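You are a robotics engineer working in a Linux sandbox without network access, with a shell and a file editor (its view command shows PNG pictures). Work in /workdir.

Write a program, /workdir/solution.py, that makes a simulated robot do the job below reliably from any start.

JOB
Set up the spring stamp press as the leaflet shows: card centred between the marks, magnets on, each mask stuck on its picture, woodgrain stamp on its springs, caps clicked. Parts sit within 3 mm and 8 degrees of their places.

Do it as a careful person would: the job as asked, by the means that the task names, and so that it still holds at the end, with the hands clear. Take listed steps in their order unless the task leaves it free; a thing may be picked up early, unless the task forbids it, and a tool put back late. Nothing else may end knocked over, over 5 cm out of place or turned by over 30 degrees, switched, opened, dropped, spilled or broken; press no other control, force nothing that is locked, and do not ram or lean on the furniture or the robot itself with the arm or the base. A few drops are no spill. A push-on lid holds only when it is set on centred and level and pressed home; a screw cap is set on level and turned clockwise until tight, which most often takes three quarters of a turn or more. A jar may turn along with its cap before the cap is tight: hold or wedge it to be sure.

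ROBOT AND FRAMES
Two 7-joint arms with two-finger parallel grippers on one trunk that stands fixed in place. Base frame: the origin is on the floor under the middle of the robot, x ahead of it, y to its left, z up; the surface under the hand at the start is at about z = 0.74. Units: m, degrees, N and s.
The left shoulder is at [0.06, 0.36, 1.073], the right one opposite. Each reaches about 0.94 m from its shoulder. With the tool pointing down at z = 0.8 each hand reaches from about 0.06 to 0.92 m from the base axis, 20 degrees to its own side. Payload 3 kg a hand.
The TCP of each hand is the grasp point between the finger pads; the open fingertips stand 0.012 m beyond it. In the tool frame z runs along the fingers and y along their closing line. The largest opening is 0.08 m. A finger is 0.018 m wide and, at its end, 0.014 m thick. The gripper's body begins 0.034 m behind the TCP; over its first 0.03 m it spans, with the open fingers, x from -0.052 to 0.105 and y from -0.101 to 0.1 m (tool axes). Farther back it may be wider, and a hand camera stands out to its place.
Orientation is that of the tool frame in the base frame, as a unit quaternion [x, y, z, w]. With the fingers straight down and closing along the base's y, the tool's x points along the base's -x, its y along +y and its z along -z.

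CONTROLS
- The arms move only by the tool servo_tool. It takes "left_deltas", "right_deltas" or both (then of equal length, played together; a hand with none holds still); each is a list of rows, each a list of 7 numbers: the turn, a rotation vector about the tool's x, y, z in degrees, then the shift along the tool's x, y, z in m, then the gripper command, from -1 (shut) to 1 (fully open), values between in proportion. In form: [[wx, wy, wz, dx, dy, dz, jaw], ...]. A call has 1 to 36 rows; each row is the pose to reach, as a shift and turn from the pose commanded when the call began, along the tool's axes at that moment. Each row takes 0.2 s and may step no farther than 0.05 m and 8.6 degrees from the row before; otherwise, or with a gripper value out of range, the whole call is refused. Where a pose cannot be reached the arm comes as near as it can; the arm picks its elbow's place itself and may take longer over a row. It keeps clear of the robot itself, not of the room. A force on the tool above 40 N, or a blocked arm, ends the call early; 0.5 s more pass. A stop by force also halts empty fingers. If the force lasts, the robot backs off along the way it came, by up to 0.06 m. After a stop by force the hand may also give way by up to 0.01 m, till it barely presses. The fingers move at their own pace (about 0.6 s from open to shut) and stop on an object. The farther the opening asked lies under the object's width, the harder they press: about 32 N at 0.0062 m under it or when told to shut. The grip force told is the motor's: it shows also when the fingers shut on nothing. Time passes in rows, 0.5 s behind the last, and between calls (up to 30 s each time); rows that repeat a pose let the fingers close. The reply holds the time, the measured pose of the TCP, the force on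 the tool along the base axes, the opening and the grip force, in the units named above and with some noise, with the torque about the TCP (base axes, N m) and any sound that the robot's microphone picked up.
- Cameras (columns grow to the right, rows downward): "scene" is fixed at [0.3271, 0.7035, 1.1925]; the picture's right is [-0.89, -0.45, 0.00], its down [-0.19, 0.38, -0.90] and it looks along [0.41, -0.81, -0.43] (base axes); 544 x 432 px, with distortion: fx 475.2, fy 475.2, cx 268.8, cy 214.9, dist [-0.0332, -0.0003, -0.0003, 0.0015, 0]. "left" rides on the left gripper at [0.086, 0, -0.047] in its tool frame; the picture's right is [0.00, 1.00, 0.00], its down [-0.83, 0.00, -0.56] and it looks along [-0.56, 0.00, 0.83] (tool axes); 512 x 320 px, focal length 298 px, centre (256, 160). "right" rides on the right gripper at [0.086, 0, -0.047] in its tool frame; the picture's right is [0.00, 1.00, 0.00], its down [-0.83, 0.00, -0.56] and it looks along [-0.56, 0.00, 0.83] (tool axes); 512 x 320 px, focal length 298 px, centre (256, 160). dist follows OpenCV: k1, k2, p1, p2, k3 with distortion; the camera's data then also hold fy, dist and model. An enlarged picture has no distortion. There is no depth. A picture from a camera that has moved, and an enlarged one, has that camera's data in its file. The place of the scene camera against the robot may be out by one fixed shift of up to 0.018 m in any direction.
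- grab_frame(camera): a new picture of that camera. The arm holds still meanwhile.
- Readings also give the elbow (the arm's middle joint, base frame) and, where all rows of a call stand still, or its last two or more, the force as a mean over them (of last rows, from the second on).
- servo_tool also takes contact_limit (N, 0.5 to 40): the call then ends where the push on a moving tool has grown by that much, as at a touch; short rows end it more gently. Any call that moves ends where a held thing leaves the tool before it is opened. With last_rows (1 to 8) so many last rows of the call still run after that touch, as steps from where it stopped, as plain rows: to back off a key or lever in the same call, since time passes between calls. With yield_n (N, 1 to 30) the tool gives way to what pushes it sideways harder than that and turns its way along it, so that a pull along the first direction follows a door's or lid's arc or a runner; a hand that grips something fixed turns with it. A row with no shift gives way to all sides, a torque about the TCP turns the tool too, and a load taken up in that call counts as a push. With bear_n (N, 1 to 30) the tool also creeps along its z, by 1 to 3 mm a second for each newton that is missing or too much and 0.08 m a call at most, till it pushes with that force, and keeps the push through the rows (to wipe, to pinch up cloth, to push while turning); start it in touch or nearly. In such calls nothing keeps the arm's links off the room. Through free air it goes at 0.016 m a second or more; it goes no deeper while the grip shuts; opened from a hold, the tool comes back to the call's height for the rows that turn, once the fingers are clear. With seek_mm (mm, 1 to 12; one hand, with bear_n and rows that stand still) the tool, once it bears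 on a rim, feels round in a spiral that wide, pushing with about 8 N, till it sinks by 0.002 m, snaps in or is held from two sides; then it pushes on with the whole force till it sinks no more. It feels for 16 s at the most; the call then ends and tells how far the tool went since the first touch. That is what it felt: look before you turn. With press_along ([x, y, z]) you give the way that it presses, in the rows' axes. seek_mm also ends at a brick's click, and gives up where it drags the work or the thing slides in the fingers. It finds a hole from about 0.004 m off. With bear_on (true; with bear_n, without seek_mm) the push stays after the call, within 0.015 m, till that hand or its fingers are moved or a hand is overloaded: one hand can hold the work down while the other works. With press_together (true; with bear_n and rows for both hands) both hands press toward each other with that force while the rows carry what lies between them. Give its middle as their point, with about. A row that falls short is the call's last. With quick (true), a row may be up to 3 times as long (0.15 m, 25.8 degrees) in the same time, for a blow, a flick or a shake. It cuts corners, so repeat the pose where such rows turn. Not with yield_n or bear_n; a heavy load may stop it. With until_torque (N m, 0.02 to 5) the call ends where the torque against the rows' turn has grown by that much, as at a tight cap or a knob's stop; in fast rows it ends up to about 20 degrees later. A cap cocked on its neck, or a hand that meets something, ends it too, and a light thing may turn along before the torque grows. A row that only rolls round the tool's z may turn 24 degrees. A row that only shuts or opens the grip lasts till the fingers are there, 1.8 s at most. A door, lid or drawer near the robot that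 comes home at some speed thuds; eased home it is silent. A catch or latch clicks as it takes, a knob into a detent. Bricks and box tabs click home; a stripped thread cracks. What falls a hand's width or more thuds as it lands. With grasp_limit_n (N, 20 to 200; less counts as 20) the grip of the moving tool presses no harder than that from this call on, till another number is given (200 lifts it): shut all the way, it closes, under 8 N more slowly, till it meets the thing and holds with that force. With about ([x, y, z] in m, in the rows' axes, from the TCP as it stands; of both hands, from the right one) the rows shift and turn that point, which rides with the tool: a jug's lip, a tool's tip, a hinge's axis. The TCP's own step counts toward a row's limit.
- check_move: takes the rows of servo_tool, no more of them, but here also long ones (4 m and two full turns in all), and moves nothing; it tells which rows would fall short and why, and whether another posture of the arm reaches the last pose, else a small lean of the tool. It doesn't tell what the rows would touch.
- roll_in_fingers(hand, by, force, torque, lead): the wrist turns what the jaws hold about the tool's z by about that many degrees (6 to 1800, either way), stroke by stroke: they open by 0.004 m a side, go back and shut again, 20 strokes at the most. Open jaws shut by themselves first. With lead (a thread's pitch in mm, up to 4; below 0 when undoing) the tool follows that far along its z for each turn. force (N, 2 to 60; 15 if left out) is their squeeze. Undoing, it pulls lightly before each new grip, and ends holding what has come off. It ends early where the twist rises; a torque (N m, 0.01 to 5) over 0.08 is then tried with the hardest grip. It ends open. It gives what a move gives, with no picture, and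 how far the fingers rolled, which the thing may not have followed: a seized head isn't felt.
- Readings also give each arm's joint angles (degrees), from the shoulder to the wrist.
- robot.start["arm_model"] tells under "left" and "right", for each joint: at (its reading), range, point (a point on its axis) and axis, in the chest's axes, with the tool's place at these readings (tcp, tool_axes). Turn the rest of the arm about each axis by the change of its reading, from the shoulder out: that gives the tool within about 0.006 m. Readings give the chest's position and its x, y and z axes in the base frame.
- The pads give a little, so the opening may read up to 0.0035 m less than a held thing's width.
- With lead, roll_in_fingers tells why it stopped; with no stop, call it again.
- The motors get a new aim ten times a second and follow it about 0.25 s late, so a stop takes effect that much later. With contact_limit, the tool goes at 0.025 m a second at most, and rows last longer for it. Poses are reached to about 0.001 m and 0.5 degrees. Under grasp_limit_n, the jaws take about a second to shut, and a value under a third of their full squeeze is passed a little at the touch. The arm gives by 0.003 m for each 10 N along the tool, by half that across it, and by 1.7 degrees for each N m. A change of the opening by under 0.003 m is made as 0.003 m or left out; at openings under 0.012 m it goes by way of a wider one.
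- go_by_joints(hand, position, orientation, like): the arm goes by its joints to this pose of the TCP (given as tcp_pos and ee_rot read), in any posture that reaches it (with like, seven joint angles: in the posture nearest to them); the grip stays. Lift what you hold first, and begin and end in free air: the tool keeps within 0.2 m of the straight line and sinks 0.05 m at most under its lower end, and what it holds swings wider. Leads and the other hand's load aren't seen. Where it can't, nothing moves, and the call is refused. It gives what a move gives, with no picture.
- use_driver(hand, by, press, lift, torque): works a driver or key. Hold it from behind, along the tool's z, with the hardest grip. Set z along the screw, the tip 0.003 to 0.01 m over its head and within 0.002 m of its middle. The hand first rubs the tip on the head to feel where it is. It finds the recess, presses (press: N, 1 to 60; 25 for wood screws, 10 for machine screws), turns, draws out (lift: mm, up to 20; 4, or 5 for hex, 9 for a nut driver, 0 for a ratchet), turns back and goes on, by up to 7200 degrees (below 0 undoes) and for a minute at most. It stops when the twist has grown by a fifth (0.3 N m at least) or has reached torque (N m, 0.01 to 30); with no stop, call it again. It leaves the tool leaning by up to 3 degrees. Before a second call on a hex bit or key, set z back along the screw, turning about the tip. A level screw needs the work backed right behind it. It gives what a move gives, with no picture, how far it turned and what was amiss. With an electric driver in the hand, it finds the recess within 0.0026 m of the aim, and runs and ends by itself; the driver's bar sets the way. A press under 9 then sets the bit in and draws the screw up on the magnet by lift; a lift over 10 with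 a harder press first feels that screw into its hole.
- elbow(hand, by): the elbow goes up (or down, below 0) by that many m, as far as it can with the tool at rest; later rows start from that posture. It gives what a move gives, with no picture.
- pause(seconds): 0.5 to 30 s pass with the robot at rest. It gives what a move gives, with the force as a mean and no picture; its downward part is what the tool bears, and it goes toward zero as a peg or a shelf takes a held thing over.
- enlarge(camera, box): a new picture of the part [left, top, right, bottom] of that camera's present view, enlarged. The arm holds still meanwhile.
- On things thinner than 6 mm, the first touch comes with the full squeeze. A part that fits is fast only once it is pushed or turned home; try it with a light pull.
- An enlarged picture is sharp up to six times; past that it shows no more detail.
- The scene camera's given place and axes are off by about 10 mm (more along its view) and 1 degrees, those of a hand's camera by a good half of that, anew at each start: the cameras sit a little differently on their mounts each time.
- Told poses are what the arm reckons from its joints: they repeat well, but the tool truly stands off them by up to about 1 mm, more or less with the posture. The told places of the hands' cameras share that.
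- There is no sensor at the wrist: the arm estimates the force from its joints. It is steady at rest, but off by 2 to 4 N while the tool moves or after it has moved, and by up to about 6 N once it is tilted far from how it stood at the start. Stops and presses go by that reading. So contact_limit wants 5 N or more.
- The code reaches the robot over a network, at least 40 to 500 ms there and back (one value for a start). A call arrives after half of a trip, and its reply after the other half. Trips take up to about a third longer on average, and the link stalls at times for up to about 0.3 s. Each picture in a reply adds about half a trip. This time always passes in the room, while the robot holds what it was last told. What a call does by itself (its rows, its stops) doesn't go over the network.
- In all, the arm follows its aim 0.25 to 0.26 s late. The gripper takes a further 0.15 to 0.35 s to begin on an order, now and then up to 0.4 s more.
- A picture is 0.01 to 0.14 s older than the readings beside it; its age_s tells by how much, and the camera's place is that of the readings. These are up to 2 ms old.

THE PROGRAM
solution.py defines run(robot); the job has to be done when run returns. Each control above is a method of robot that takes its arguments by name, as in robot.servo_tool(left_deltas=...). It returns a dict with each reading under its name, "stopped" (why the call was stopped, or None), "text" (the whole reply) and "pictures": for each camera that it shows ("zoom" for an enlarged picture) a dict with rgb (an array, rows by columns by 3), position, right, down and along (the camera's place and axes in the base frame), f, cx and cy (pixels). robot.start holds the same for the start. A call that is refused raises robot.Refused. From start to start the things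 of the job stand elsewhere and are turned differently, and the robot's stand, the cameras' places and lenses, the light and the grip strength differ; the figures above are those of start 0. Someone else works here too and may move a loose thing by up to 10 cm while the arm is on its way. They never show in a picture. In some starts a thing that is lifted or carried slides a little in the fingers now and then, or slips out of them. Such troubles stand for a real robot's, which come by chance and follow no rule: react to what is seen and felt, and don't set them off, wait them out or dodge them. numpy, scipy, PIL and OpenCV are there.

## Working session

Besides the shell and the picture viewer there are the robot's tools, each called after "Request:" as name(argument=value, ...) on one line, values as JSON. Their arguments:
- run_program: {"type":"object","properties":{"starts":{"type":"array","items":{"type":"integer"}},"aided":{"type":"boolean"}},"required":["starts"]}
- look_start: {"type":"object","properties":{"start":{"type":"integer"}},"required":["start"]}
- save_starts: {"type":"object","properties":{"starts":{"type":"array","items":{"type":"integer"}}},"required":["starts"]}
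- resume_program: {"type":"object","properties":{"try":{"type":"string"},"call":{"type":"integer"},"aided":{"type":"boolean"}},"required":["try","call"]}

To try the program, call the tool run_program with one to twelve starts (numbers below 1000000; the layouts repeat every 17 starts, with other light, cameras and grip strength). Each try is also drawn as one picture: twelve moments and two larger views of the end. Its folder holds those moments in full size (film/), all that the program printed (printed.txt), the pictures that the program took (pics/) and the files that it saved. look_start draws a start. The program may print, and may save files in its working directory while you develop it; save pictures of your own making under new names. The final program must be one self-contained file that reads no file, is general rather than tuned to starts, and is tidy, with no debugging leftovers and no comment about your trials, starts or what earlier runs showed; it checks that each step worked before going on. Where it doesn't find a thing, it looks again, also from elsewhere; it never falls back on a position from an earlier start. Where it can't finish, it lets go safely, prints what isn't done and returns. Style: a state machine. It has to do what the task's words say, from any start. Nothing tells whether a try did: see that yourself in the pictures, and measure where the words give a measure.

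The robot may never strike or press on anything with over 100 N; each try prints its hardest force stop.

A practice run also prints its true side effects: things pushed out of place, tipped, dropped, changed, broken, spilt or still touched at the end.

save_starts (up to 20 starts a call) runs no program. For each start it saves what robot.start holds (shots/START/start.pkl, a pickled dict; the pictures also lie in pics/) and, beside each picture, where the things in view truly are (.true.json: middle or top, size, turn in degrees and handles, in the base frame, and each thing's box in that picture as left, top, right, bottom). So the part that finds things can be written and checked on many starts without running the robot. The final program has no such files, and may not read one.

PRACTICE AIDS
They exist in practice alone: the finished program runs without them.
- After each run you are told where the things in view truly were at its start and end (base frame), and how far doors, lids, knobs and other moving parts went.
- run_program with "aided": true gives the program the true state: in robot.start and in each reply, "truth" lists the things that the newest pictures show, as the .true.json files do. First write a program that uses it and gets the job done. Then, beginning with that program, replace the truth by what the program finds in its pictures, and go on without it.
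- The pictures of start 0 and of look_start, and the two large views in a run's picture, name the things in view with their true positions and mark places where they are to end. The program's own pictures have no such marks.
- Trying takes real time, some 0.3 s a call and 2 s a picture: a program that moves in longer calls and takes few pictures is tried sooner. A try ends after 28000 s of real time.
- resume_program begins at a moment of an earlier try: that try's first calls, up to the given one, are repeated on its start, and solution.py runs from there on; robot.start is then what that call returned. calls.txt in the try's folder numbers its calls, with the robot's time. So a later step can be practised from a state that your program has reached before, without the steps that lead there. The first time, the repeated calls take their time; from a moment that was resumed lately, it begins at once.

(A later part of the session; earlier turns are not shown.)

```bash
cd /workdir && cat src/70_steps.py
```

```text
# ---------------------------------------------------------------- the steps of the leaflet

class Grip:
    """A way to hold a thing: the tool's pose in the thing's frame, and the jaws' openings.

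    `tips` is the height (mm) of the fingertips over the thing's origin, and `skews` are the
    turns of the thing that the closing jaws put right by themselves.
    """

    def __init__(self, tips, yaw, tilt, width=0, slack=0, skews=(0,)):
        axes, lean = hand_axes(yaw, tilt), np.radians(abs(tilt))
        pads = tips + 6.5 * np.cos(lean) + 9 * np.sin(lean)
        self.pose = Pose(mm(0, 0, pads) - axes @ mm(0, 0, 6), axes)
        self.width, self.wide, self.loose = mm(width, width + slack, width + 7)
        self.cost, self.skews = (tilt / 25) ** 2, skews


class Step:
    """One part of the leaflet: a thing, its place on the press and how it gets there."""

    side = "right"
    squeeze = 20
    clearance = 22 * MM     # from the thing's place up to where it is first held over it
    stray = 10 * MM         # how far from its place the thing still counts as found there
    leeway = 2.6            # how far (mm, degrees) the card may lie off before it is centred again
    TILTS = range(-35, 26, 5)

    def __init__(self, name, thing, place, grips=()):
        self.name, self.thing, self.place, self.grips = name, thing, level(place), grips
        self.found = self.view = self.grip = None
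        self.source = None  # where it was taken from

    def target(self, bench):
        return bench.press * self.place

    def goal(self, bench):
        """Where the thing is set down next."""
        return self.target(bench)

    def reach_for(self, arm, pose, held, points, opening, skews=(0,)):
        """The best tool pose for having the thing in a pose, and what speaks against it."""
        return arm.best([(pose * way * level((0, 0, 0), skew) * held, abs(skew) / 10)
                         for way in self.thing.symmetries for skew in skews], points, opening)

    def grip_between(self, arm, start, end):
        """The grip that best suits both poses of the thing, with the tool's pose at the first."""
        points, plans = arm.bench.obstacles(without=self.found.p), []
        for grip in self.grips:
            _, there = self.reach_for(arm, end, grip.pose, points, grip.loose)
            if there < RULED_OUT:
                tool, here = self.reach_for(arm, start, grip.pose, points, grip.wide, grip.skews)
                plans.append(((grip, tool), -grip.cost - here - there))
        return next(iter(ranked(plans, -RULED_OUT)), None)

    def plan(self, arm):
        return self.grip_between(arm, self.found, self.target(arm.bench))

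    def look_again(self, arm, judge):
        """Makes sure from close by that the thing is still there, and fits it to both views."""
        views = self.view, arm.zoom(self.found(self.thing.middle), self.thing.span)
        sight = (self.found.p - self.view.pose.p) / norm(self.found.p - self.view.pose.p)
        poses = [judge(views, self.found.shifted(sight * depth * MM))
                 for depth in (0, -4, 4, -8, 8, -12, 12)]
        pose, _ = max(poses, key=lambda found: found[1] - ramp(
            arm.bench.sunk(self.thing, found[0]), 3 * MM, 12 * MM))
        if support(views[1], self.thing.model, pose, self.thing.blur) < self.thing.sure - 0.2:
            raise Trouble(f"the {self.name} is no longer where it was")
        self.view = views[1]
        return pose

    def pick(self, arm):
        plan = self.plan(arm)
        if plan is None:
            raise Trouble("no grip on it is within reach and clear of its surroundings")
        self.grip, tool = plan
        arm.jaw = self.grip.wide
        arm.travel(tool.shifted(UP * 45 * MM))
        found = self.look_again(arm, self.thing.refine)
        tool, self.found = found * self.found.inverse() * tool, found
        arm.go(tool.shifted(UP * 28 * MM), exact=True)
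        if not arm.ease(tool):
            arm.note_bump()
            raise Trouble(f"the fingers met something on their way to the {self.name}")
        arm.take(self.thing, tool * self.grip.pose.inverse(), self.grip, self.squeeze)
        if not arm.bench.on_press(found.p):
            self.source = found
        arm.rise(30 * MM)

    def in_hand(self, arm, view):
        """The thing's pose in the tool frame, as a view shows it between the fingers."""
        thing, held = arm.load

        def model(view, tool):
            return [(held(outline), *rest)
                    for outline, *rest in thing.held_model(view, tool * held)]

        fits = []
        for slid in (0, 3, 6):
            tool, _ = fit([view], model, arm.pose * Pose(mm(0, 0, slid)), "z", (3,), damping=0.2)
            tool, share = fit([view], model, tool, "xyzYZ", (3, 2, 1.5), 0.7,
                              np.array([3, 3, 0.3, 2, 0.7]))
            fits.append((tool, share - slid / 200))
        tool, share = max(fits, key=score)
        return arm.pose.inverse() * tool * held if share > 0.5 else held

    def carry(self, arm):
        """Brings the thing over its place; gives the tool's pose for seating it."""
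        bench = arm.bench
        tool, _ = self.reach_for(arm, self.goal(bench), arm.load[1].inverse(), bench.obstacles(),
                                 self.grip.loose)
        if tool is None:
            raise Trouble(f"the hand cannot bring the {self.name} to its place")
        way = self.goal(bench).inverse() * tool * arm.load[1]
        arm.travel(tool.shifted(UP * self.clearance))
        view = arm.snap()
        if not arm.has_load():
            raise Trouble(f"the {self.name} has shifted in the fingers or left them")
        if bench.on_press(self.goal(bench).p):
            bench.confirm_press(view)
        arm.load = self.thing, self.in_hand(arm, view)
        return self.goal(bench) * way * arm.load[1].inverse()

    def lower(self, arm, tool):
        """Lowers the thing until it bears on its place."""
        arm.go(tool.shifted(UP * self.clearance), exact=True)
        if arm.feel(tool.shifted(-UP * 4 * MM)) > 13 * MM:
            raise Trouble(f"the {self.name} met something above its place")

    def seat(self, arm, tool):
        self.lower(arm, tool)
        arm.let_go(self.grip.loose)

    def put_back(self, arm):
        """Sets the thing down where it came from."""
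        bench = arm.bench
        tool, _ = self.reach_for(arm, self.source, arm.load[1].inverse(), bench.obstacles(),
                                 self.grip.loose)
        if tool is None:
            raise Trouble(f"the hand cannot bring the {self.name} back")
        arm.travel(tool.shifted(UP * 25 * MM), exact=True)
        arm.feel(tool.shifted(-UP * 4 * MM))
        arm.let_go(self.grip.loose)
        bench.expect(self.thing, self.source)

    def inspect(self, arm):
        """The thing's pose in the frame of its place, or None where it is not seen there."""
        target = self.target(arm.bench)
        arm.visit(target(self.thing.middle), 0.2 + self.thing.span / 5)
        self.view = arm.zoom(target(self.thing.middle), self.thing.span)
        self.found, share = self.thing.verify(self.view, target)
        error = target.inverse() * self.found
        return error if share > self.thing.sure - 0.15 and norm(error.p) < self.stray else None

    def is_right(self, error, slack=1.0):
        return norm(error.p) < slack * 2 * MM and abs(error.yaw) < slack * 5


class MagnetStep(Step):
    leeway = 1.6

    def __init__(self, name, x, y):
        super().__init__(name, MAGNET, mm(x, y, 0), [Grip(8.5, 0, t, 13, 14) for t in self.TILTS])

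    def target(self, bench):
        return bench.press * bench.card * self.place

    def lower(self, arm, tool):
        """Stops just short of the card: held any closer, the magnet would jerk the press."""
        arm.go(tool.shifted(UP * self.clearance), exact=True)
        if not arm.ease(tool.shifted(UP * 3.3 * MM)):
            raise Trouble(f"the {self.name} met something above its place")


class MaskStep(Step):
    side = "left"

    def __init__(self, mask):
        ways = list(itertools.product((0, 180), self.TILTS))
        super().__init__(mask.name, mask, mask.place + mm(0, 0, 0.6),
                         [Grip(3.5, yaw + 90, tilt, 12, 12) for yaw, tilt in ways]
                         + [Grip(3.5, yaw, tilt, 1.6, 14, range(-30, 31, 10)) for yaw, tilt in ways])
        self.layover = self.seating = None

    def target(self, bench):
        return bench.press * bench.card * self.place

    def goal(self, bench):
        return self.layover or self.target(bench)

    def plan(self, arm):
        """Where no one grip serves both ends, the mask is first set down in a handier pose."""
        target, self.layover = self.target(arm.bench), None
        plan = super().plan(arm)
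        spots = [self.found.p, *arm.bench.vacated[self.side]]
        for skew, spot in itertools.product((0, -40, 40), spots):
            layover = level(spot, target.yaw + skew)
            if not plan and self.grip_between(arm, layover, target):
                plan = self.grip_between(arm, self.found, layover)
                self.layover = layover
        return plan

    def seat(self, arm, tool):
        """Sets the mask down and, on its picture, presses it on with about 10 N."""
        if self.layover:
            return super().seat(arm, tool)
        self.lower(arm, tool.shifted(-tool.axes @ arm.drift))
        touch = arm.pose.shifted(-arm.downward() * max(tool.p[2] - 0.5 * MM - arm.pose.p[2], 0))
        arm.play([touch.shifted(arm.downward() * z * MM) for z in (2, 4, 5, 5, 5, 2, 0, -0.5)])
        arm.let_go(self.grip.loose, 24 * MM)
        self.seating = tool
        return self.pat(arm)

    def inspect(self, arm):
        """Also learns from the mask just set down how to aim the next one."""
        error = super().inspect(arm)
        if error and self.seating and norm(error.p) < 4.5 * MM:
            arm.drift += 0.4 * error.p @ self.target(arm.bench).axes.T @ self.seating.axes
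        self.seating = None
        return error

    def pat(self, arm):
        """Beds the freed mask down by light pats on its sheet, a fingertip to each side of its tab.

        On a small mask the fingers must keep close beside the tab.
        """
        target, small = self.target(arm.bench), self.thing.area < 500
        options = []
        for yaw, tilt in itertools.product(range(0, 360, 15), self.TILTS):
            tool, askew = target * Grip(0, yaw, tilt).pose, abs(np.sin(np.radians(yaw)))
            turning = abs(arm.spin(tool) - arm.spin(arm.pose))
            options.append((tool, abs(tilt) / 5 + 4 * small * askew + turning / 90))
        tool, _ = arm.best(options, arm.bench.obstacles(), 17 * MM)
        if tool is None:
            return
        arm.jaw = (9 + 9 * abs(tool.axes[:, 1] @ target.axes[:, 0]) if small else 17) * MM
        arm.go(tool.shifted(UP * 24 * MM), exact=True)
        down = arm.downward() * MM
        if arm.ease(tool.shifted(-3 * down)):
            arm.feel(tool.shifted(6 * down), limit=5, step=MM)
            tool = tool.shifted(UP * np.clip(arm.pose.p[2] - tool.p[2], -2 * MM, 0))
            for depth, lean in zip((2, 1.4, 2.4, 1.7, 1.4, 1.7), (0, 1, -1) * 2):
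                arm.play([(tool * Pose(axes=turn(x=lean))).shifted(share * depth * down)
                          for share in (-1, 0, 1, 1, 1, 0.7, 0.4, 0, -1)])
        arm.rise(25 * MM)


class SpringStep(Step):
    clearance = POST_TIP + 12 * MM

    def __init__(self, name, y):
        super().__init__(name, SPRING, mm(0, y, -4), [Grip(13.5, 0, t, 14, 14) for t in self.TILTS])

    def lower(self, arm, tool):
        """The jaws centre the spring only across their pads, so it feels for the post along them."""
        for off in (0, 3.5, -3.5):
            aim = tool.shifted(np.cross(tool.axes[:, 1], UP) * off * MM)
            arm.go(aim.shifted(UP * self.clearance), exact=True)
            short = arm.feel(aim, step=2.5 * MM)
            if short < POST_TIP - 8 * MM:
                if short > 2 * MM:
                    arm.feel(aim, limit=10)
                return
        raise Trouble(f"the {self.name} did not go over its post")


class BarStep(Step):
    squeeze = 200
    clearance = 31 * MM
    stray = 25 * MM

    def __init__(self):
        super().__init__(BAR.name, BAR, mm(0, 0, 28.3),
                         [Grip(14.5, yaw, tilt, 30, 24) for yaw in range(0, 180, 15)
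                          for tilt in range(-20, 21, 5)])

    def in_hand(self, arm, view):
        """The firm grip keeps it as it was taken: the picture counts only for a clear change."""
        held, seen = arm.load[1], super().in_hand(arm, view)
        change = held.inverse() * seen
        return seen if norm(change.p) > 4 * MM or norm(turn_of(change.axes)) > 3 else held

    def lower(self, arm, tool):
        """Its holes fit the posts closely, so where it catches it is wiggled on."""
        arm.go(tool.shifted(UP * self.clearance), exact=True)
        short = arm.feel(tool)
        for _ in range(3):
            if short > 3 * MM:
                low = np.array([*tool.p[:2], arm.pose.p[2] - 2 * MM])
                arm.play([Pose(low + turn(z=72 * row) @ mm(1.5, 0, 0), turn(z=twist) @ tool.axes)
                          for row, twist in enumerate((1, 1, 0, -1, -1, 0, 1, 1, 0, -1, 0))])
                short = arm.feel(tool)
        if short > 9 * MM:
            raise Trouble("the stamp bar did not go over the posts")

    def is_right(self, error):
        return norm(error.p) < 6 * MM and error.tilt < 3.5 and abs(error.yaw) < 2


class CapStep(Step):
    squeeze = 200

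    def __init__(self, name, y):
        super().__init__(name, CAP, mm(0, y, 37), [Grip(4.5, 0, t, 18, 14) for t in self.TILTS])
        self.clicked = False

    def lower(self, arm, tool):
        arm.go(tool.shifted(UP * self.clearance), exact=True)
        arm.heard.clear()
        short = arm.feel(tool.shifted(-UP * 10 * MM)) - 10 * MM
        if short > 8 * MM:
            raise Trouble(f"the {self.name} did not go over its post")
        for limit in (16, 28):
            if not arm.heard:
                arm.feel(tool.shifted(-UP * 20 * MM), limit=limit)
        self.clicked = bool(arm.heard)

    def is_right(self, error):
        return self.clicked and norm(error.p) < 3 * MM


class Righting(Step):
    """One move toward standing a fallen part up, on the bare table in front of the kit.

    It is first laid there with its top toward the robot. Taken with the hand leaning as far as it
    can one way, and set down with it leaning the other way, it then drops onto its foot.
    """

    TIPS = 2.5              # mm over the ground
    LEANS = 32, -47

    def __init__(self, step):
        super().__init__(step.name, step.thing, mm(0, 0, 0))
        self.found, self.view, self.putting = step.found, step.view, None

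    def free_spot(self, arm, grips, points):
        """A pose on the table that leaves room for the leaning hand, and for the folded arm."""
        def cost(front):
            return (sum(arm.risk(front * grip.pose, points, grip.wide, (0, 25)) for grip in grips)
                    + 8 * ramp(apart(front.p, arm.shoulder), 0.51, 0.42)
                    + 8 * ramp(apart(points, front.p).min(), 0.09, 0.03))

        spots = [arm.bench.spot(-0.23, -y * arm.inward) for y in np.arange(0.22, -0.2, -0.06)]
        return min((level(spot, arm.azimuth(spot)) for spot in spots), key=cost)

    def plan(self, arm):
        thing, lying = self.thing, self.thing.is_lying(self.found)
        points, middle = arm.bench.obstacles(without=self.found.p), self.found(thing.middle)
        taking, leaving = (Grip(self.TIPS, 0, lean, 2 * thing.radius, 16) for lean in self.LEANS)
        front = self.free_spot(arm, (taking, leaving), points[apart(points, middle) > 40 * MM])
        ground = level((*middle[:2], thing.ground(self.found)),
                       heading(-self.found.axes[:, 2]) if lying else front.yaw)
        waist = Pose(mm(-7 if thing is MAGNET else -2, 0, 0) * lying)
        if apart(middle, front.p) < 70 * MM and abs(wrap(ground.yaw - front.yaw)) < 40:
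            plans = [((taking, waist * taking.pose, 0, front * leaving.pose), 0)]
        else:
            plans = []
            for yaw, tilt, skew, side in itertools.product(range(0, 360, 90), range(-30, 31, 15),
                                                           (0, -15, 15), (0, -5, 5)):
                endwise = lying and yaw % 180
                grip = Grip(self.TIPS, yaw, tilt, thing.height if endwise else 2 * thing.radius, 14)
                held = (Pose(mm(0, side, 0)) if endwise else waist) * grip.pose
                cost = sum(arm.risk(way * held, points, grip.wide, (0, 25))
                           for way in (ground * level((0, 0, 0), skew), front))
                cost += grip.cost + (not endwise) + abs(skew) / 10 + abs(side) / 4
                plans.append(((grip, held, skew, front * held), -cost))
        for grip, held, skew, self.putting in ranked(plans, -RULED_OUT):
            grip.pose = self.found.inverse() * ground * held
            return grip, ground * level((0, 0, 0), skew) * held
        return None

    def carry(self, arm):
        arm.travel(self.putting.shifted(UP * 45 * MM))
        return self.putting

    def seat(self, arm, tool):
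        arm.go(tool.shifted(UP * 16 * MM))
        arm.feel(tool.shifted(-UP * 6 * MM), limit=5, step=MM)
        arm.bench.expect(self.thing, arm.pose * arm.load[1])
        arm.let_go(self.grip.wide)


class CardStep(Step):
    """The card is raised where it juts out from its rest, and laid down over its far edge.

    Until the jaws shut on it, and after they open, it lies on the heel of the lower pad.
    """

    side = "left"
    squeeze = 200
    leeway = 0.8
    HEEL = -4.5 * MM            # along the tool
    HEEL_HEIGHT = 22.3 * MM     # over the table, with the fingertip just clear of it
    REST_HEIGHT = 24 * MM
    ON_REST = 47, 111           # the y of the line that the card turns about, and how far off
    ON_PLATEN = 62, 142         # the heel is then; the shutting jaws squeeze the card out a little

    def __init__(self):
        super().__init__(CARD.name, CARD, mm(0, 0, 1))

    def propping(self, frame, hinge, slope, pitch, opening):
        """The tool pose in which the heel bears a sloping card, to one side of the near post.

        The card rises at `slope` toward the robot, and the fingers point `pitch` below the level.
        """
        heel = mm(34, hinge[0], 0) - turn(x=-slope) @ mm(0, hinge[1], 0)
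        axes = turn(x=90 - pitch) @ DOWN
        return frame * Pose(heel - axes @ (0, -opening / 2, self.HEEL), axes)

    def hinged(self, frame, hinge, rows, first, last):
        """Tool poses and jaw openings for going from one (slope, pitch, opening) to another."""
        stages = np.linspace(first, last, rows + 1)[1:]
        return [self.propping(frame, hinge, *stage) for stage in stages], list(stages[:, 2])

    def under(self, bench, back):
        """The tool pose with the lower finger on the table, `back` short of its place."""
        frame = level((*self.found.p[:2], bench.table + self.HEEL_HEIGHT), self.found.yaw)
        return self.propping(frame * Pose((0, -back, 0)), self.ON_REST, 0, 46, OPEN)

    def pick(self, arm):
        bench, arm.jaw = arm.bench, OPEN
        if bench.on_press(self.found.p) or self.found.p[2] < bench.table + 15 * MM:
            raise Trouble("the card lies flat, with no room for a finger below it")
        arm.travel(self.under(bench, 30 * MM).shifted(UP * 50 * MM))
        self.found = self.look_again(arm, CARD.refine)
        arm.go(self.under(bench, 30 * MM).shifted(UP * 5 * MM), exact=True)
        if arm.feel(self.under(bench, 20 * MM), self.under(bench, -2 * MM), limit=14) > 3 * MM:
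            raise Trouble("the fingers met something on their way to the card")
        rest = level((*self.found.p[:2], bench.table + self.REST_HEIGHT), self.found.yaw), self.ON_REST
        arm.play(*self.hinged(*rest, 21, (0, 46, OPEN), (17, 45, 14 * MM)))
        arm.play([self.propping(*rest, 17, 45, 10 * MM)] * 2, [0, 0], grasp_limit_n=self.squeeze)
        arm.load, arm.width = (CARD, self.propping(Pose(), self.ON_PLATEN, 0, 0, 0).inverse()), MM
        arm.go(*self.hinged(*rest, 7, (17, 45, 9 * MM), (30, 30, 0))[0])
        arm.rise(40 * MM)
        bench.forget(self.found.p)

    def footing(self, bench):
        return self.propping(bench.press, self.ON_PLATEN, 35, 35, 0).shifted(UP * MM)

    def carry(self, arm):
        arm.travel(self.footing(arm.bench).shifted(UP * 50 * MM))
        arm.bench.confirm_press(arm.snap())
        return self.footing(arm.bench)

    def seat(self, arm, tool):
        platen = arm.bench.press, self.ON_PLATEN
        arm.go(tool.shifted(UP * 10 * MM), tool, exact=True)
        arm.load = None
        arm.play([self.propping(*platen, 35, 35, 12 * MM)] * 3, [12 * MM] * 3)
        arm.play(*self.hinged(*platen, 22, (35, 35, 12 * MM), (9.8, 43, OPEN)))
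        arm.go(arm.pose.shifted(arm.bench.press.axes @ mm(0, -20, 0)))
        arm.rise(90 * MM)

    def inspect(self, arm):
        return arm.bench.card and self.place.inverse() * arm.bench.card

    def is_right(self, error):
        return norm(error.p) < 2.5 * MM and abs(error.yaw) < 3

    def centre(self, arm):
        """Slides the card to the middle under the tips of the spread fingers.

        It goes by a detour, since the card only turns with the fingers while it slides, and
        stops a little short, since the card follows them as they lift.
        """
        press, error, opening = arm.bench.press, self.inspect(arm), 66 * MM
        options = [(press * error * level(mm(0, y, 1)) * Grip(0, yaw, tilt).pose,
                    (tilt / 5) ** 2 + (y / 15) ** 2 + abs(abs(yaw) - 90) / 30)
                   for y in (0, -15, 15, -30) for yaw in range(-180, 180, 15) for tilt in (0, 5, 10)]
        tool, _ = arm.best(options, arm.bench.obstacles(), opening)
        if tool is None:
            raise Trouble("the hand cannot reach the card on the press")
        arm.jaw = opening
        arm.travel(tool.shifted(UP * 45 * MM))
        arm.bench.confirm_press(arm.snap())
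        arm.go(tool.shifted(UP * 6 * MM), exact=True)
        arm.feel(tool.shifted(-UP * 6 * MM))
        arm.play([arm.pose.shifted(-UP * 5 * MM)] * 3)
        start = arm.pose
        goal = press * Pose(mm(0.5, 0, 0)) * error.inverse() * press.inverse() * start
        aside = Pose(goal.p + press.axes @ mm(8, 0, 0), turn(z=-error.yaw / 2) @ start.axes)
        arm.play(arm.way(start, aside, goal, goal, step=2 * MM))
        arm.play([goal] * 2)
        arm.play([arm.pose.shifted(UP * height * MM) for height in (3, 6, 12, 25, 45)])


def leaflet():
    """The steps in the leaflet's order."""
    return [CardStep(), MagnetStep("far magnet", -42, 55), MagnetStep("near magnet", 42, -55),
            *map(MaskStep, MASKS), SpringStep("far spring", 100), SpringStep("near spring", -100),
            BarStep(), CapStep("far cap", 100), CapStep("near cap", -100)]
```

```bash
cd /workdir && cat src/80_job.py; cat src/55_bench.py
```

```text
# ---------------------------------------------------------------- the state machine

class Job:
    """Each state is a method that does its work and returns the next state, or None at the end."""

    ATTEMPTS = 10

    def __init__(self, robot):
        self.robot, self.bench = robot, Bench()
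        self.arms = {side: Arm(robot, side, self.bench) for side in ("left", "right")}
        self.steps, self.audits = leaflet(), 3
        self.arm, self.seating = self.arms["right"], None
        self.card_step = self.steps[0]
        self.attempts = self.slides = self.rightings = self.pulled = 0
        self.state = self.calibrate

    @property
    def step(self):
        return self.steps[0]

    def wanted(self, arm):
        """The things that this arm has still to put in place."""
        return list(dict.fromkeys(step.thing for step in self.steps if step.side == arm.side))

    def run(self):
        while self.state:
            try:
                self.state = self.state()
            except (Trouble, self.robot.Refused) as trouble:
                print(f"{self.step.name}: {trouble}")
                self.state = self.recover

    # -- getting to know the table

    def spots(self, arm):
        """Points spread over the table, beginning on the arm's own side."""
        return [self.bench.spot(x, -y * arm.inward)
                for y in (0.22, 0.0, 0.42, -0.2) for x in (0, 0.14, -0.18)]

    def first_sight(self, arm):
        for spot in sorted(self.spots(arm), key=lambda spot: apart(spot, self.bench.middle)):
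            view = arm.look(spot, 0.38, tilts=(0, 10, 20))
            near = level(spot + UP * PLATEN_HEIGHT)
            pose = view and fit_bare_press(view, guess_press(view, near, 0.3, range(0, 360, 4)))
            if pose:
                return view, pose
        raise Trouble("the press is nowhere to be seen")

    def sightings(self, arm):
        """The press as one hand's camera sees it from many sides."""
        found = [self.first_sight(arm)]
        press = level(found[0][1].p, found[0][1].yaw)
        facing = turn(z=arm.azimuth(press.p))
        for yaw, tilt, roll in ((-70, 0, 0), (0, 0, -25), (0, -20, 0), (0, 15, 0), (0, 0, 25),
                                (80, 0, 0)):
            axes = hand_axes(yaw * arm.inward, tilt, roll)
            pose, _ = arm.best([(arm.aimed(press.p, 0.25, facing @ turn(y=-lean) @ axes), lean)
                                for lean in range(0, 21, 5)], self.bench.obstacles(), 0, (0,))
            if pose:
                arm.travel(pose)
                view = arm.snap()
                guess = guess_press(view, press, 0.15, (-2, 0, 2))
                found.append((view, fit_bare_press(view, guess)))
        return [(view, pose) for view, pose in found if pose]

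    def survey(self, arm):
        """Looks over the arm's side of the table for the kit and for what stands in the way."""
        bench, axes, views = self.bench, hand_axes(0, 12), []
        eye = bench.press.p + (-0.2, -0.17 * arm.inward, 0.32) - axes @ arm.camera.p
        for shift in ((0, 0, 0), (0, -0.06 * arm.inward, 0), (-0.045, 0, 0)):
            arm.travel(Pose(eye + shift, axes))
            views.append(arm.snap())
        bench.clutter = np.r_[bench.clutter, standing_points(views, bench.table)]
        bench.put_press(bench.press)
        bench.note(views[0], self.wanted(arm))
        return views

    def feel_platen(self, arm, views):
        """The platen's height, felt with the shut fingertips; adds a close view of it to `views`."""
        press = self.bench.press
        tool, _ = arm.best([(press * level(mm(x, y, 0)) * Grip(0, yaw, 0).pose, 0)
                            for x in (-35, 0, 35) for y in (0, -50) for yaw in range(0, 360, 45)],
                           self.bench.obstacles(), 0)
        if tool is None:
            return None
        arm.travel(tool.shifted(UP * 60 * MM))
        views.append(arm.snap())
        self.bench.confirm_press(views[-1])
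        arm.go(tool.shifted(UP * 12 * MM))
        short = arm.feel(tool.shifted(-UP * 8 * MM), step=MM)
        height = arm.pose.p[2] - FINGERTIP
        arm.rise(60 * MM)
        return height if 2 * MM < short < 14 * MM else None

    def calibrate(self):
        for arm in self.arms.values():
            arm.jaw = 0
            arm.go(arm.home)
        for side in ("right", "left"):
            if self.arms[side].platen is None:
                arm = self.take_up(side)
                sightings = self.sightings(arm)
                arm.mount, press, agreeing = calibrated(sightings)
                if agreeing < max(5, len(sightings) - 1):
                    arm.mount = Pose()
                    raise Trouble("the pictures of the press do not agree")
                self.bench.put_press(press)
                if side == "right":
                    self.bench.middle = press.p
                views = [view for view, _ in sightings] + self.survey(arm)
                platen = self.feel_platen(arm, views)
                sightings = [(view, fit_bare_press(view, press)) for view in views]
                arm.mount, press, _ = calibrated([pair for pair in sightings if pair[1]], platen)
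                arm.platen = press.p[2]
                self.bench.put_press(press)
        return self.draw_nearer

    def draw_nearer(self):
        """Where the far end of the press is at the end of the arms' reach, pulls it in a little."""
        arm, bench = self.arm, self.bench
        beyond = max(apart(bench.press(mm(0, 100, 0)), self.arms["right"].shoulder),
                     apart(bench.press(mm(20, 50, 0)), self.arms["left"].shoulder)) - 0.82
        pull = min(1.2 * beyond, 42 * MM - self.pulled)
        points = bench.press.local(bench.obstacles())
        ahead = points[(abs(points[:, 0]) < 88 * MM) & (points[:, 1] < -119 * MM), 1]
        pull = min(pull, -128 * MM - ahead.max(initial=-1))
        tool, _ = arm.best([(bench.press * level(mm(0, -100, 0)) * Grip(12, yaw, 10).pose, 0)
                            for yaw in range(0, 360, 30)], bench.obstacles(), 26 * MM)
        if pull > 10 * MM and tool:
            self.pulled += pull
            arm.jaw = 26 * MM
            arm.travel(tool.shifted(UP * 55 * MM))
            if arm.ease(tool):
                arm.set_jaw(0, grasp_limit_n=20)
                arm.feel(tool.shifted(bench.press.axes @ (0, -pull, 0)), limit=20, step=3 * MM)
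                bench.put_press(bench.press.shifted((arm.pose.p - tool.p) * (1, 1, 0)))
            arm.let_go(26 * MM)
            self.locate_press()
        return self.find

    def take_up(self, side):
        """Makes that arm the working one, with the other one out of its way."""
        if self.arm.side != side:
            self.arm.travel(self.arm.home)
        self.arm = self.arms[side]
        return self.arm

    def locate_press(self):
        """Looks at the press, which is loose, and gives the view in which it was found."""
        arm, bench = self.arm, self.bench
        last = level((*bench.press.p[:2], arm.platen), bench.press.yaw)
        for distance, yaw in ((0.24, 0), (0.3, 45), (0.38, 0), (0.38, -45)):
            view = arm.look(last.p, distance, yaws=(yaw, yaw + 30))
            for anew in (False, True) if view else ():
                guess = guess_press(view, last, 0.25, range(-40, 41, 4)) if anew else last
                pose, share = fit([view], covered_press_model, guess, "xyZ", (6, 3, 1.5))
                if share > 0.6:
                    bench.put_press(pose)
                    if apart(pose.p, last.p) < 20 * MM:
                        return view
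                    last = pose
                    break
        raise Trouble("the press is not where it was")

    # -- one step of the leaflet

    def begin(self):
        self.attempts = self.slides = self.rightings = 0
        if self.step.thing is BAR and self.audits:
            return self.audit
        return self.find if self.step.side == self.arm.side else self.change_arms

    def change_arms(self):
        self.take_up(self.step.side)
        self.locate_press()
        return self.find

    def audit(self):
        """Looks all the parts on the press over once more, before the bar covers them."""
        bench = self.bench
        for step in reversed(list(bench.seated)):
            error = step.inspect(self.arm)
            if error is None or not step.is_right(error, 1.3):
                del bench.seated[step]
                bench.expect(step.thing, step.target(bench))
                self.steps.insert(0, step)
        self.audits = 0 if self.step.thing is BAR else self.audits - 1
        return self.begin

    def examine(self, guess):
        """Looks closely at what may be the step's thing, and tells whether it is."""
        bench, step, thing = self.bench, self.step, self.step.thing
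        view = self.arm.zoom(guess(thing.middle), thing.span)
        pose, share = thing.settle(view, guess)
        if share < thing.sure or bench.is_seated(thing, pose.p):
            return False
        if not -12 * MM < pose(thing.middle)[2] - bench.table < 75 * MM:
            return False
        height = pose.p[2] + bench.sunk(thing, pose)
        pose = Pose(view.at_height(view.pixels(pose.p), height), pose.axes)
        step.found, step.view = pose, view
        bench.forget(guess.p)
        bench.expect(thing, pose)
        return True

    def find(self):
        """Looks for the step's thing where it was last seen, and then all over the table."""
        arm, bench, thing = self.arm, self.bench, self.step.thing
        spots, tried = [pose.p for pose in bench.seen.get(thing, [])[:3]] + self.spots(arm), []
        yaw = (0, 45, -45)[self.attempts // 2 % 3]
        while spots and len(tried) < 20:
            tried.append(spots.pop(0))
            view = arm.look(tried[-1], 0.23 + thing.span / 3, yaws=(yaw, yaw - 30, yaw + 30, 60))
            if view is None:
                continue
            bench.note(view, self.wanted(arm))
            hunches = [pose for pose in thing.hunches(view, bench.table + 4 * MM)
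                       if not bench.screened(view, pose.p) and not bench.is_seated(thing, pose.p)]
            for guess in bench.seen[thing][:5] + hunches[:3]:
                if thing.is_shown(view, guess):
                    if self.examine(guess):
                        doubtful = is_fallen(self.step.found) or self.attempts
                        return self.stand_up if doubtful and isinstance(thing, Round) else self.pick
                elif apart(tried + spots[:3], guess.p).min() > 30 * MM:
                    spots.insert(0, guess.p)
        raise Trouble("it is nowhere to be seen")

    def stand_up(self):
        """Looks from a new side at a part that may have fallen, and helps it toward standing.

        One that seems to stand is looked at from its side, and one that lies from its end.
        """
        arm, step, found = self.arm, self.step, self.step.found
        self.rightings += 1
        if self.rightings > 12:
            raise Trouble("it will not stand up")
        way = found.axes[:, 2] if is_fallen(found) else np.cross(UP, found.p - step.view.pose.p)
        along = arm.inward * (heading(way) - arm.azimuth(found.p))
        if arm.visit(found.p, 0.2, yaws=(along, along + 180), tilts=(5, 15)):
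            step.found = step.look_again(arm, step.thing.judge)
            self.bench.forget(found.p)
            self.bench.expect(step.thing, step.found)
        if not is_fallen(step.found):
            return self.pick
        if not is_fallen(found):
            return self.stand_up
        move = Righting(step)
        move.pick(arm)
        move.seat(arm, move.carry(arm))
        return self.find

    def pick(self):
        self.step.pick(self.arm)
        return self.carry

    def carry(self):
        self.seating = self.step.carry(self.arm)
        return self.seat

    def seat(self):
        self.step.seat(self.arm, self.seating)
        return self.check_card

    def check_card(self):
        """Sees where the press and the card are now, and whether the card needs centring."""
        bench = self.bench
        card, share = CARD.verify(self.locate_press(), self.card_step.target(bench))
        if share > 0.55 and apart(card.p, bench.press.p) < 35 * MM:
            bench.card = bench.press.inverse() * card
        elif self.step is self.card_step:
            bench.card = None
        if self.arm.load:
            return self.carry
        error, leeway = self.card_step.inspect(self.arm), self.step.leeway + self.slides / 6
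        if error and self.slides < 5 and all(step.thing is not BAR for step in bench.seated):
            if norm(error.p) > leeway * MM or abs(error.yaw) > leeway:
                return self.centre
        return self.check

    def centre(self):
        self.slides += 1
        self.bench.seen[CARD] = []
        self.card_step.centre(self.arm)
        return self.check_card

    def check(self):
        step, bench = self.step, self.bench
        error = step.inspect(self.arm)
        if error is None:
            if step.source or step is self.card_step:
                bench.expect(step.thing, step.target(bench))
            return self.retry(self.find)
        if not step.is_right(error):
            return self.retry(self.pick)
        if step is not self.card_step:
            bench.seated[step] = bench.press.inverse() * step.target(bench)
        bench.forget(step.target(bench).p)
        self.steps.pop(0)
        if step.thing not in self.wanted(self.arm):
            bench.seen.pop(step.thing, None)
        return self.begin if self.steps else self.finish

    # -- when something has gone wrong

    def retry(self, state):
        self.attempts += 1
        return state if self.attempts < self.ATTEMPTS else self.finish

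    def recover(self):
        self.attempts += 1
        if self.attempts >= self.ATTEMPTS:
            return self.finish
        if self.arms["left"].platen is None:
            return self.calibrate
        self.arm.refresh()
        self.arm.tuck_elbow()
        self.arm.rise(30 * MM)
        if not self.arm.is_loaded():
            self.arm.lose_load()
        elif self.attempts % 2 == 0 and self.step.source:
            self.step.put_back(self.arm)
        return self.check_card if self.step.side == self.arm.side else self.change_arms

    def finish(self):
        """Lets go of anything still held, takes the hand away and tells what is left undone."""
        arm = self.arm
        with contextlib.suppress(Trouble, self.robot.Refused):
            if arm.is_loaded() and self.step.source:
                self.step.put_back(arm)
        with contextlib.suppress(Trouble, self.robot.Refused):
            if arm.is_loaded():
                arm.set_down()
            arm.travel(arm.home.shifted((0.2, 0, 0)))
        if self.steps:
            print("Not done:", ", ".join(step.name for step in self.steps))
        return None


def run(robot):
    Job(robot).run()
# ---------------------------------------------------------------- what stands where

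class Bench:
    """The places of the press, of the kit's things and of whatever else stands in the way."""

    def __init__(self):
        self.press = None
        self.middle = np.array([0.66, 0, 0])    # of the kit: where the press stood at first
        self.card = None                # in the press's frame, once it lies there
        self.doubted = False
        self.table = TABLE_ROUGHLY
        self.clutter = np.zeros((0, 3))
        self.bumps = np.zeros((0, 3))   # where the fingertips met something unseen
        self.seen = {}                  # thing: the poses in which it was last seen lying loose
        self.vacated = {"left": [], "right": []}
        self.seated = {}                # step: its thing's pose in the press's frame

    def put_press(self, pose):
        self.press, self.table = pose, pose.p[2] - PLATEN_HEIGHT
        self.sweep(pose, box((-85, 85), (-105, 105), (0, 50)), 12 * MM)

    def press_model(self, view, pose):
        if self.card is None:
            return bare_press_model(view, pose)
        rim = self.card(CARD.model(view, pose * self.card)[0][0])
        covered = [step.thing for step in self.seated]
        pictures = [(self.card(pieces(mask.outline + mask.place, 4 * MM)), "dark", "line", 0.04)
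                    for mask in MASKS if mask not in covered]
        return covered_press_model(view, pose) + [(rim, "white", "edge"), *pictures]

    def confirm_press(self, view):
        """Makes sure from close by that the press has not been moved, and refines its pose.

        After one doubt the press is sought anew, and that finding stands even if little shows here.
        """
        pose, share = fit([view], self.press_model, self.press, "xyzZ", (4, 2, 1.5), 0.7,
                          np.array([1, 1, 0.5, 1]))
        self.doubted = share < 0.45 and not self.doubted
        if self.doubted:
            raise Trouble("the press is no longer where it was")
        if share >= 0.45:
            self.put_press(level((*pose.p[:2], self.press.p[2]), pose.yaw))

    def obstacles(self, without=None):
        """Points of everything in the way; `without` is the place of a thing to leave out."""
        if self.press is None:
            return self.clutter
        loose = [pose(thing.bulk) for thing, poses in self.seen.items() for pose in poses
                 if without is None or apart(pose.p, without) > 12 * MM]
        seated = [self.press(pose(step.thing.bulk)) for step, pose in self.seated.items()]
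        return np.concatenate([self.clutter, self.bumps, self.press(PRESS_BULK), *loose, *seated])

    def sweep(self, pose, corners, margin):
        """Drops from the clutter what lies within a thing that is known in its own right."""
        points = pose.local(self.clutter)
        inside = ((points > corners.min(0) - margin) & (points < corners.max(0) + margin)).all(1)
        self.clutter = self.clutter[~inside]

    def screened(self, view, point):
        """Whether something tall, such as the leaflet, stands between a camera and a point."""
        tall = self.clutter[self.clutter[:, 2] > self.table + 70 * MM] - view.pose.p
        sight = (point - view.pose.p) / norm(point - view.pose.p)
        return (norm(np.cross(tall, sight), axis=1) < 10 * MM).any()

    def spot(self, x, y):
        """The point of the table that lies so far from the middle of the kit."""
        return np.array([self.middle[0] + x, self.middle[1] + y, self.table])

    def sunk(self, thing, pose):
        """How deep a thing in that pose would lie in the table."""
        return max(self.table - pose(thing.bulk)[:, 2].min(), 0)

    def on_press(self, point):
        return (abs(self.press.local(point)[:2]) < mm(85, 118)).all()

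    def is_seated(self, thing, point):
        """Whether something of that kind is already in its place there."""
        return any(type(step.thing) is type(thing) and apart(self.press(pose.p), point) < 14 * MM
                   for step, pose in self.seated.items())

    def note(self, view, things):
        """Takes note of the loose things that a view shows, and forgets those that have gone."""
        for thing in things:
            unseen = [pose for pose in self.seen.get(thing, []) if not thing.is_shown(view, pose)]
            shown = [pose for pose in thing.guesses(view, self.table + 8 * MM)
                     if not self.screened(view, pose.p) and not self.is_seated(thing, pose.p)]
            kept = [old for old in unseen if all(apart(old.p, new.p) > 20 * MM for new in shown)]
            self.seen[thing] = sorted(shown + kept, key=lambda pose: not self.on_press(pose.p))
            for pose in shown:
                self.sweep(pose, thing.bulk, 15 * MM)

    def expect(self, thing, pose):
        self.seen.setdefault(thing, []).insert(0, pose)

    def forget(self, point):
        self.seen = {thing: [pose for pose in poses if apart(pose.p, point) > 15 * MM]
                     for thing, poses in self.seen.items()}
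```

```bash
cd /workdir && for s in 0 7 10; do echo == $s; tail -n 32 runs/051_start$s/log.txt | cut -c1-190; done; for s in 6 13 15 4; do echo == $s; cat runs/051_start$s/taps.txt | cut -c1-160; done; cat x/calm6.py x/g.py
```

```text
== 0
 140 #82 find:near spring (724.9 -242.0 748.7 | 0.0 t0.0) err(-1.1 0.0 0.7 y0.0 t0/0)
 150 #88   pick (725.5 -242.2 748.2 | 0.0 t0.0) err(-0.5 -0.2 -29.8 y0.0 t0/0) op 0.0134 hand yaw 15 tilt 10 
 154 #90   held (0.3 0.2 -0.5 | 0.3 t0.2) err(-0.8 0.1 0.4 y0.0 t0/0) op 0.0134 conf (0.2 0.3 0.0 | -0.1 t0.0) 0.98
 161 #93     feel short 0.7  [-1.0, -0.6, 2.0]
 168 #99   check (0.0 0.0 0.0 | 0.0 t0.0) err(-2.0 0.3 -0.5 y0.0 t0/0) card None press (659.9 38.9 755.5 | -93.1 t0.0) -> begin
 171 #102 find:stamp bar (739.0 -127.6 758.6 | 96.0 t0.6) err(-0.1 0.5 -1.9 y-180.0 t1/0)
 181 #108   pick (738.8 -127.7 759.6 | 96.0 t0.4) err(-0.2 0.4 -30.9 y-180.0 t0/0) op 0.029 hand yaw 36 tilt -0 
 184 #110   held (0.3 -0.4 0.7 | 0.0 t0.2) err(0.1 0.0 -0.3 y-0.1 t0/0) op 0.029 conf (-0.0 0.4 0.0 | -0.1 t0.0) 0.82
 190 #112     feel short 0.6  [-0.5, -0.8, 1.0]
 196 #118   check (0.1 0.5 -0.8 | -0.3 t0.3) err(-0.4 0.0 -1.5 y-0.3 t0/0) card None press (660.2 39.2 755.5 | -93.1 t0.0) -> begin
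 199 #121 find:far cap (695.4 -312.9 745.2 | 0.0 t0.0) err(0.4 0.1 -2.8 y0.0 t0/0)
 210 #128   pick (694.1 -312.5 748.2 | 0.0 t0.0) err(0.1 0.5 -29.8 y0.0 t0/0) op 0.0172 hand yaw -30 tilt 10 
 214 #130 !! carry:far cap Trouble('DROP at [ 0.719 -0.179  0.83 ]')
 221 #136   check None None card None press (659.9 38.8 755.5 | -93.1 t0.0) -> find
 228 #142 find:far cap (675.3 -261.7 744.8 | 0.0 t0.0) err(0.3 0.3 -3.2 y0.0 t0/0)
 232 #144 STAND (674.8 -262.5 747.5 | 0.0 t0.0) [0. 0. 1.] (675.0 -262.0 757.0 y-68.0 t0) (933.0 -230.0 749.0 y137.0 t88) -> pick
 244 #151   pick (675.1 -262.6 747.3 | 0.0 t0.0) err(0.1 0.4 -31.7 y0.0 t0/0) op 0.0172 hand yaw 15 tilt 10 
 248 #153 !! carry:far cap Trouble('DROP at [ 0.701 -0.171  0.844]')
 255 #159   check None None card None press (660.1 39.1 755.5 | -93.1 t0.0) -> find
 257 #162 find:far cap (796.4 -168.8 756.5 | 135.0 t90.0) err(-8.4 9.4 7.5 y0.0 t90/87)
 285 #175     feel short 4.0  [-0.6, -1.1, 1.8]
 288 #177 STAND (802.8 -176.6 749.0 | 135.0 t90.0) [-0.98  0.19  0.  ] (430.0 117.0 749.0 y-36.0 t89) (933.0 -230.0 749.0 y137.0 t88) -> find
 303 #191 find:far cap (932.6 -219.5 752.5 | -135.0 t90.0) err(-5.7 3.3 3.5 y0.0 t90/88)
 303 #191 !! stand_up:far cap Trouble('no grip on it is within reach and clear of its surroundings')
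 312 #197   check None None card None press (659.9 38.8 755.5 | -93.1 t0.0) -> find
 317 #203 find:far cap (932.8 -221.9 752.5 | -90.0 t90.0) err(-4.9 0.4 3.5 y0.0 t90/88)
 317 #203 !! stand_up:far cap Trouble('no grip on it is within reach and clear of its surroundings')
 325 #209   check None None card None press (660.0 39.0 755.5 | -93.1 t0.0) -> find
 331 #215 find:far cap (934.9 -223.5 752.5 | -133.9 t90.0) err(-4.1 -0.2 3.5 y0.0 t90/88)
 331 #215 !! stand_up:far cap Trouble('no grip on it is within reach and clear of its surroundings')
 339 #221   check None None card None press (659.9 39.1 755.5 | -93.1 t0.0) -> finish
 343 #222 END real 350 ['far cap', 'near cap'] card 200.4/-27 mag 515.1 566.8
== 7
 144 #69   pick (681.3 -235.2 748.0 | 0.0 t0.0) err(0.3 1.8 -29.0 y0.0 t0/0) op 0.0133 hand yaw 60 tilt 10 
 148 #71   held (-0.1 0.2 0.4 | -0.1 t0.1) err(-0.1 1.1 -0.2 y0.0 t0/0) op 0.0133 conf (-0.1 -0.1 0.0 | -0.1 t0.0) 1.00
 156 #74     feel short 0.6  [1.1, 0.2, -0.8]
 164 #80   check (0.0 0.0 0.0 | 0.0 t0.0) err(-0.1 0.8 0.1 y0.0 t0/0) card None press (661.1 21.6 756.1 | -92.8 t0.0) -> begin
 168 #83 find:near spring (694.2 -287.8 743.8 | 0.0 t0.0) err(2.2 2.2 -4.2 y0.0 t0/0)
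 181 #90   pick (692.7 -287.9 747.8 | 0.0 t0.0) err(0.7 1.1 -30.2 y0.0 t0/0) op 0.0133 hand yaw 0 tilt -10 
 186 #92   held (-0.3 -0.1 -0.5 | -0.2 t0.0) err(-0.6 1.8 0.0 y0.0 t0/0) op 0.0133 conf (0.3 0.0 0.0 | -0.0 t0.0) 0.90
 194 #95     feel short 0.1  [0.6, -1.3, 1.7]
 202 #101   check (0.0 0.0 0.0 | -0.0 t0.0) err(-0.6 1.4 0.1 y0.0 t0/0) card None press (661.3 21.6 756.1 | -92.7 t0.0) -> begin
 206 #104 find:stamp bar (687.7 -139.7 759.2 | 87.3 t0.8) err(-0.4 1.5 -1.3 y-179.7 t1/0)
 219 #111   pick (687.5 -139.6 760.0 | 87.4 t0.2) err(-0.6 0.5 -29.5 y-179.6 t0/0) op 0.0292 hand yaw 27 tilt -0 
 222 #113   held (0.5 -0.2 0.1 | 0.1 t0.2) err(-0.8 0.6 -0.2 y0.4 t0/0) op 0.0292 conf (0.2 -0.2 0.0 | -0.1 t0.0) 0.92
 229 #115     feel short 0.6  [0.5, -4.0, 1.4]
 237 #121   check (-0.9 0.7 0.5 | 0.0 t0.1) err(-0.2 1.4 0.4 y0.3 t0/0) card None press (661.0 21.6 756.1 | -92.7 t0.0) -> begin
 240 #124 find:far cap (628.0 -246.6 745.0 | 0.0 t0.0) err(1.0 1.4 -3.0 y0.0 t0/0)
 252 #130   pick (627.4 -246.8 747.1 | 0.0 t0.0) err(0.4 1.2 -30.9 y0.0 t0/0) op 0.0173 hand yaw 15 tilt 10 
 257 #132 !! carry:far cap Trouble('DROP at [ 0.683 -0.136  0.845]')
 265 #138   check None None card None press (661.2 21.6 756.1 | -92.8 t0.0) -> find
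 268 #141 find:far cap (758.2 -85.8 757.1 | 135.6 t90.0) err(-3.4 2.4 8.1 y0.0 t90/88)
 273 #143 !! stand_up:far cap Trouble('no grip on it is within reach and clear of its surroundings')
 285 #149   check None None card None press (661.0 21.5 756.1 | -92.7 t0.0) -> find
 288 #152 find:far cap (753.1 -78.1 743.8 | 0.0 t0.0) err(-1.9 3.9 3.8 y0.0 t0/88)
 293 #154 STAND (761.1 -86.2 749.0 | 165.1 t90.0) [-0.74  0.68 -0.  ] (755.0 -82.0 749.0 y47.0 t88) (628.0 -320.0 757.0 y13.0 t0) -> stand_up
 298 #156 !! stand_up:far cap Trouble('no grip on it is within reach and clear of its surroundings')
 310 #162   check None None card None press (661.1 21.6 756.1 | -92.7 t0.0) -> find
 312 #165 find:far cap (757.3 -84.5 757.1 | 135.0 t90.0) err(-4.2 3.8 8.1 y0.0 t90/88)
 317 #167 !! stand_up:far cap Trouble('no grip on it is within reach and clear of its surroundings')
 329 #173   check None None card None press (661.2 21.6 756.1 | -92.8 t0.0) -> find
 332 #176 find:far cap (758.3 -85.5 757.1 | 135.6 t90.0) err(-3.2 2.7 8.1 y0.0 t90/88)
 337 #178 !! stand_up:far cap Trouble('no grip on it is within reach and clear of its surroundings')
 349 #184   check None None card None press (661.0 21.4 756.1 | -92.8 t0.0) -> finish
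 353 #185 END real 329 ['far cap', 'near cap'] card 244.6/24 mag 436.4 490.7
== 10
 230 #147 STAND (756.1 -267.7 746.9 | 0.0 t0.0) [0. 0. 1.] (757.0 -268.0 757.0 y-58.0 t0) (1001.0 -160.0 749.0 y-28.0 t89) -> pick
 241 #153   pick (756.2 -267.9 746.8 | 0.0 t0.0) err(0.2 0.1 -31.2 y0.0 t0/1) op 0.0167 hand yaw 15 tilt 15 
 245 #155   held (-0.3 0.1 -0.1 | -0.1 t0.2) err(0.4 -0.3 -0.3 y0.0 t0/1) op 0.0167 conf (-0.4 0.1 0.0 | -0.2 t0.0) 0.95
 250 #158     feel short 22.8  [-0.9, 0.6, 0.5]
 250 #158 !! seat:far cap Trouble('the far cap did not go over its post')
 256 #163   card None press (664.3 39.3 755.4 | -89.3 t0.0) -> carry
 258 #165   held (-0.5 0.2 0.6 | -0.2 t0.2) err(-0.6 0.2 -0.3 y0.0 t0/1) op 0.0167 conf (-0.5 0.1 0.0 | -0.1 t0.0) 0.85
 262 #167     feel short 23.4  [0.3, 1.5, -0.2]
 262 #167 !! seat:far cap Trouble('the far cap did not go over its post')
 276 #174     feel short 4.7  [-1.5, 1.0, -0.1]
 283 #180   check None None card None press (664.2 39.1 755.4 | -89.3 t0.0) -> find
 289 #185 find:far cap (757.8 -268.4 744.7 | 0.0 t0.0) err(-0.2 0.6 -3.3 y0.0 t0/0)
 293 #187 STAND (757.0 -267.8 747.4 | 0.0 t0.0) [0. 0. 1.] (758.0 -269.0 757.0 y-73.0 t0) (1001.0 -160.0 749.0 y-28.0 t89) -> pick
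 304 #193   pick (757.2 -267.8 747.0 | 0.0 t0.0) err(0.2 0.2 -31.0 y0.0 t0/0) op 0.0173 hand yaw 15 tilt 15 
 308 #195   held (0.3 0.8 0.3 | -0.2 t0.1) err(-0.4 -0.3 -0.5 y0.0 t0/0) op 0.0173 conf (-0.7 -0.1 0.0 | -0.1 t0.0) 1.00
 314 #197     feel short 10.3 snap [-1.9, 1.6, -2.8]
 321 #203   check (0.1 -0.5 1.3 | 0.0 t0.0) err(-1.7 0.5 0.7 y0.0 t0/0) card None press (663.9 39.4 755.4 | -89.3 t0.0) -> begin
 323 #206 find:near cap (996.1 -151.5 752.4 | -90.0 t90.0) err(-7.6 -0.1 3.4 y0.0 t90/89)
 323 #206 !! stand_up:near cap Trouble('no grip on it is within reach and clear of its surroundings')
 331 #212   check None None card None press (664.2 39.4 755.4 | -89.2 t0.0) -> find
 334 #216 find:near cap (1000.1 -153.2 752.4 | -131.8 t90.0) err(-6.2 -0.5 3.4 y0.0 t90/89)
 334 #216 !! stand_up:near cap Trouble('no grip on it is within reach and clear of its surroundings')
 342 #222   check None None card None press (664.1 39.3 755.4 | -89.3 t0.0) -> find
 386 #253 !! find:near cap Trouble('it is nowhere to be seen')
 394 #260   check None None card None press (664.2 39.1 755.4 | -89.3 t0.0) -> find
 419 #281 find:near cap (1000.5 -154.2 752.4 | -101.6 t90.0) err(-5.4 -1.8 3.4 y0.0 t90/89)
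 419 #281 !! stand_up:near cap Trouble('no grip on it is within reach and clear of its surroundings')
 427 #287   check None None card None press (664.0 39.4 755.4 | -89.3 t0.0) -> find
 437 #296 find:near cap (999.8 -154.2 752.4 | -135.0 t90.0) err(-6.2 -1.7 3.4 y0.0 t90/89)
 437 #296 !! stand_up:near cap Trouble('no grip on it is within reach and clear of its surroundings')
 444 #302   check None None card None press (664.0 39.0 755.4 | -89.3 t0.0) -> finish
 448 #303 END real 461 ['near cap'] card 174.2/-16 mag 497.9 549.4
== 6
maple maple .11 .14 .8 1 1 1 1 1 1 .1 => 1
beech beech .14 .13 .8 6 9 8 8 8 5 .1 => 1
birch birch .1 .1 .1 1 1 1 1 1 1 .1 => 1
small small .16 .18 .12 1 1 1 1 1 1 .1 => 1
large large .23 .23 .16 1 1 1 1 2 1 .1 => 1
== 13
maple maple .14 .16 .9 1 1 1 1 1 1 .1 => 1
beech beech .14 .18 .15 .9 1 1 1 1 1 1 .1 => 1
birch birch .21 .18 .11 1 1 1 1 1 1 .1 => 1
small small .24 .23 .14 7 21 24 25 27 27 .36 => 36
== 15
maple maple .1 .1 .1 1 1 1 1 1 1 .1 => 1
beech beech .13 .15 .8 1 1 1 1 1 1 .1 => 1
birch birch .18 .18 .9 1 1 1 1 1 1 .1 => 1
small small .18 .18 .13 1 1 1 1 1 1 .1 => 1
large large .22 .26 .10 6 1 1 1 1 1 .1 => 1
== 4
maple maple .12 .12 .5 1 3 8 6 8 7 .13 => 13
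maple maple .13 .13 .7 3 => 1
beech beech .16 .14 .8 1 1 1 1 1 1 .1 => 1
birch birch .16 .18 .14 .9 1 1 1 1 1 1 .1 => 1
small small .16 .21 .13 3 1 1 1 1 1 .1 => 1
large large .18 .19 .8 1 1 1 1 1 1 .1 => 1
# dev only: logs the cost of each pat; while the simulator is slow, pats the masks again (cut short once it is faster)
_std=MaskStep.pat
class _Enough(Exception): pass
def _cost(r): return r.real/max(r.took,.1)
def _one(s,arm,first,name):
    robot=arm.robot; play=Arm.play; costs=[]; base=[]; taps=[]
    def timed(a,poses,*k,**o):
        r=play(a,poses,*k,**o); c=_cost(robot); tap=len(poses)==9 and not o and taps
        costs.append('%s%.0f'%('' if tap else '.',c))
        if o.get('contact_limit')==5 or tap: taps.append(c)
        else: base.append(c)
        if tap and not first and (c<4 or c<.6*np.mean(base) or len(taps)>2): raise _Enough()
        return r
    Arm.play=timed
    try: _std(s,arm)
    except _Enough: Arm.play=play; arm.rise(25*MM)
    finally: Arm.play=play
    c=_cost(robot)
    print(name[:5],s.name[:5],*costs,'=> %.0f'%c,file=open('taps.txt','a'),flush=True)
    return c
def _pat(self,arm):
    others=sorted([s for s in arm.bench.seated if isinstance(s,MaskStep)],key=lambda s:norm(s.place.p-self.place.p))
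    order=[self]+others+[self]+others+[self]
    for i,s in enumerate(order):
        if _one(s,arm,i==0,self.name)<6: break
MaskStep.pat=_pat
GUARD=3000; SAVE=True
```

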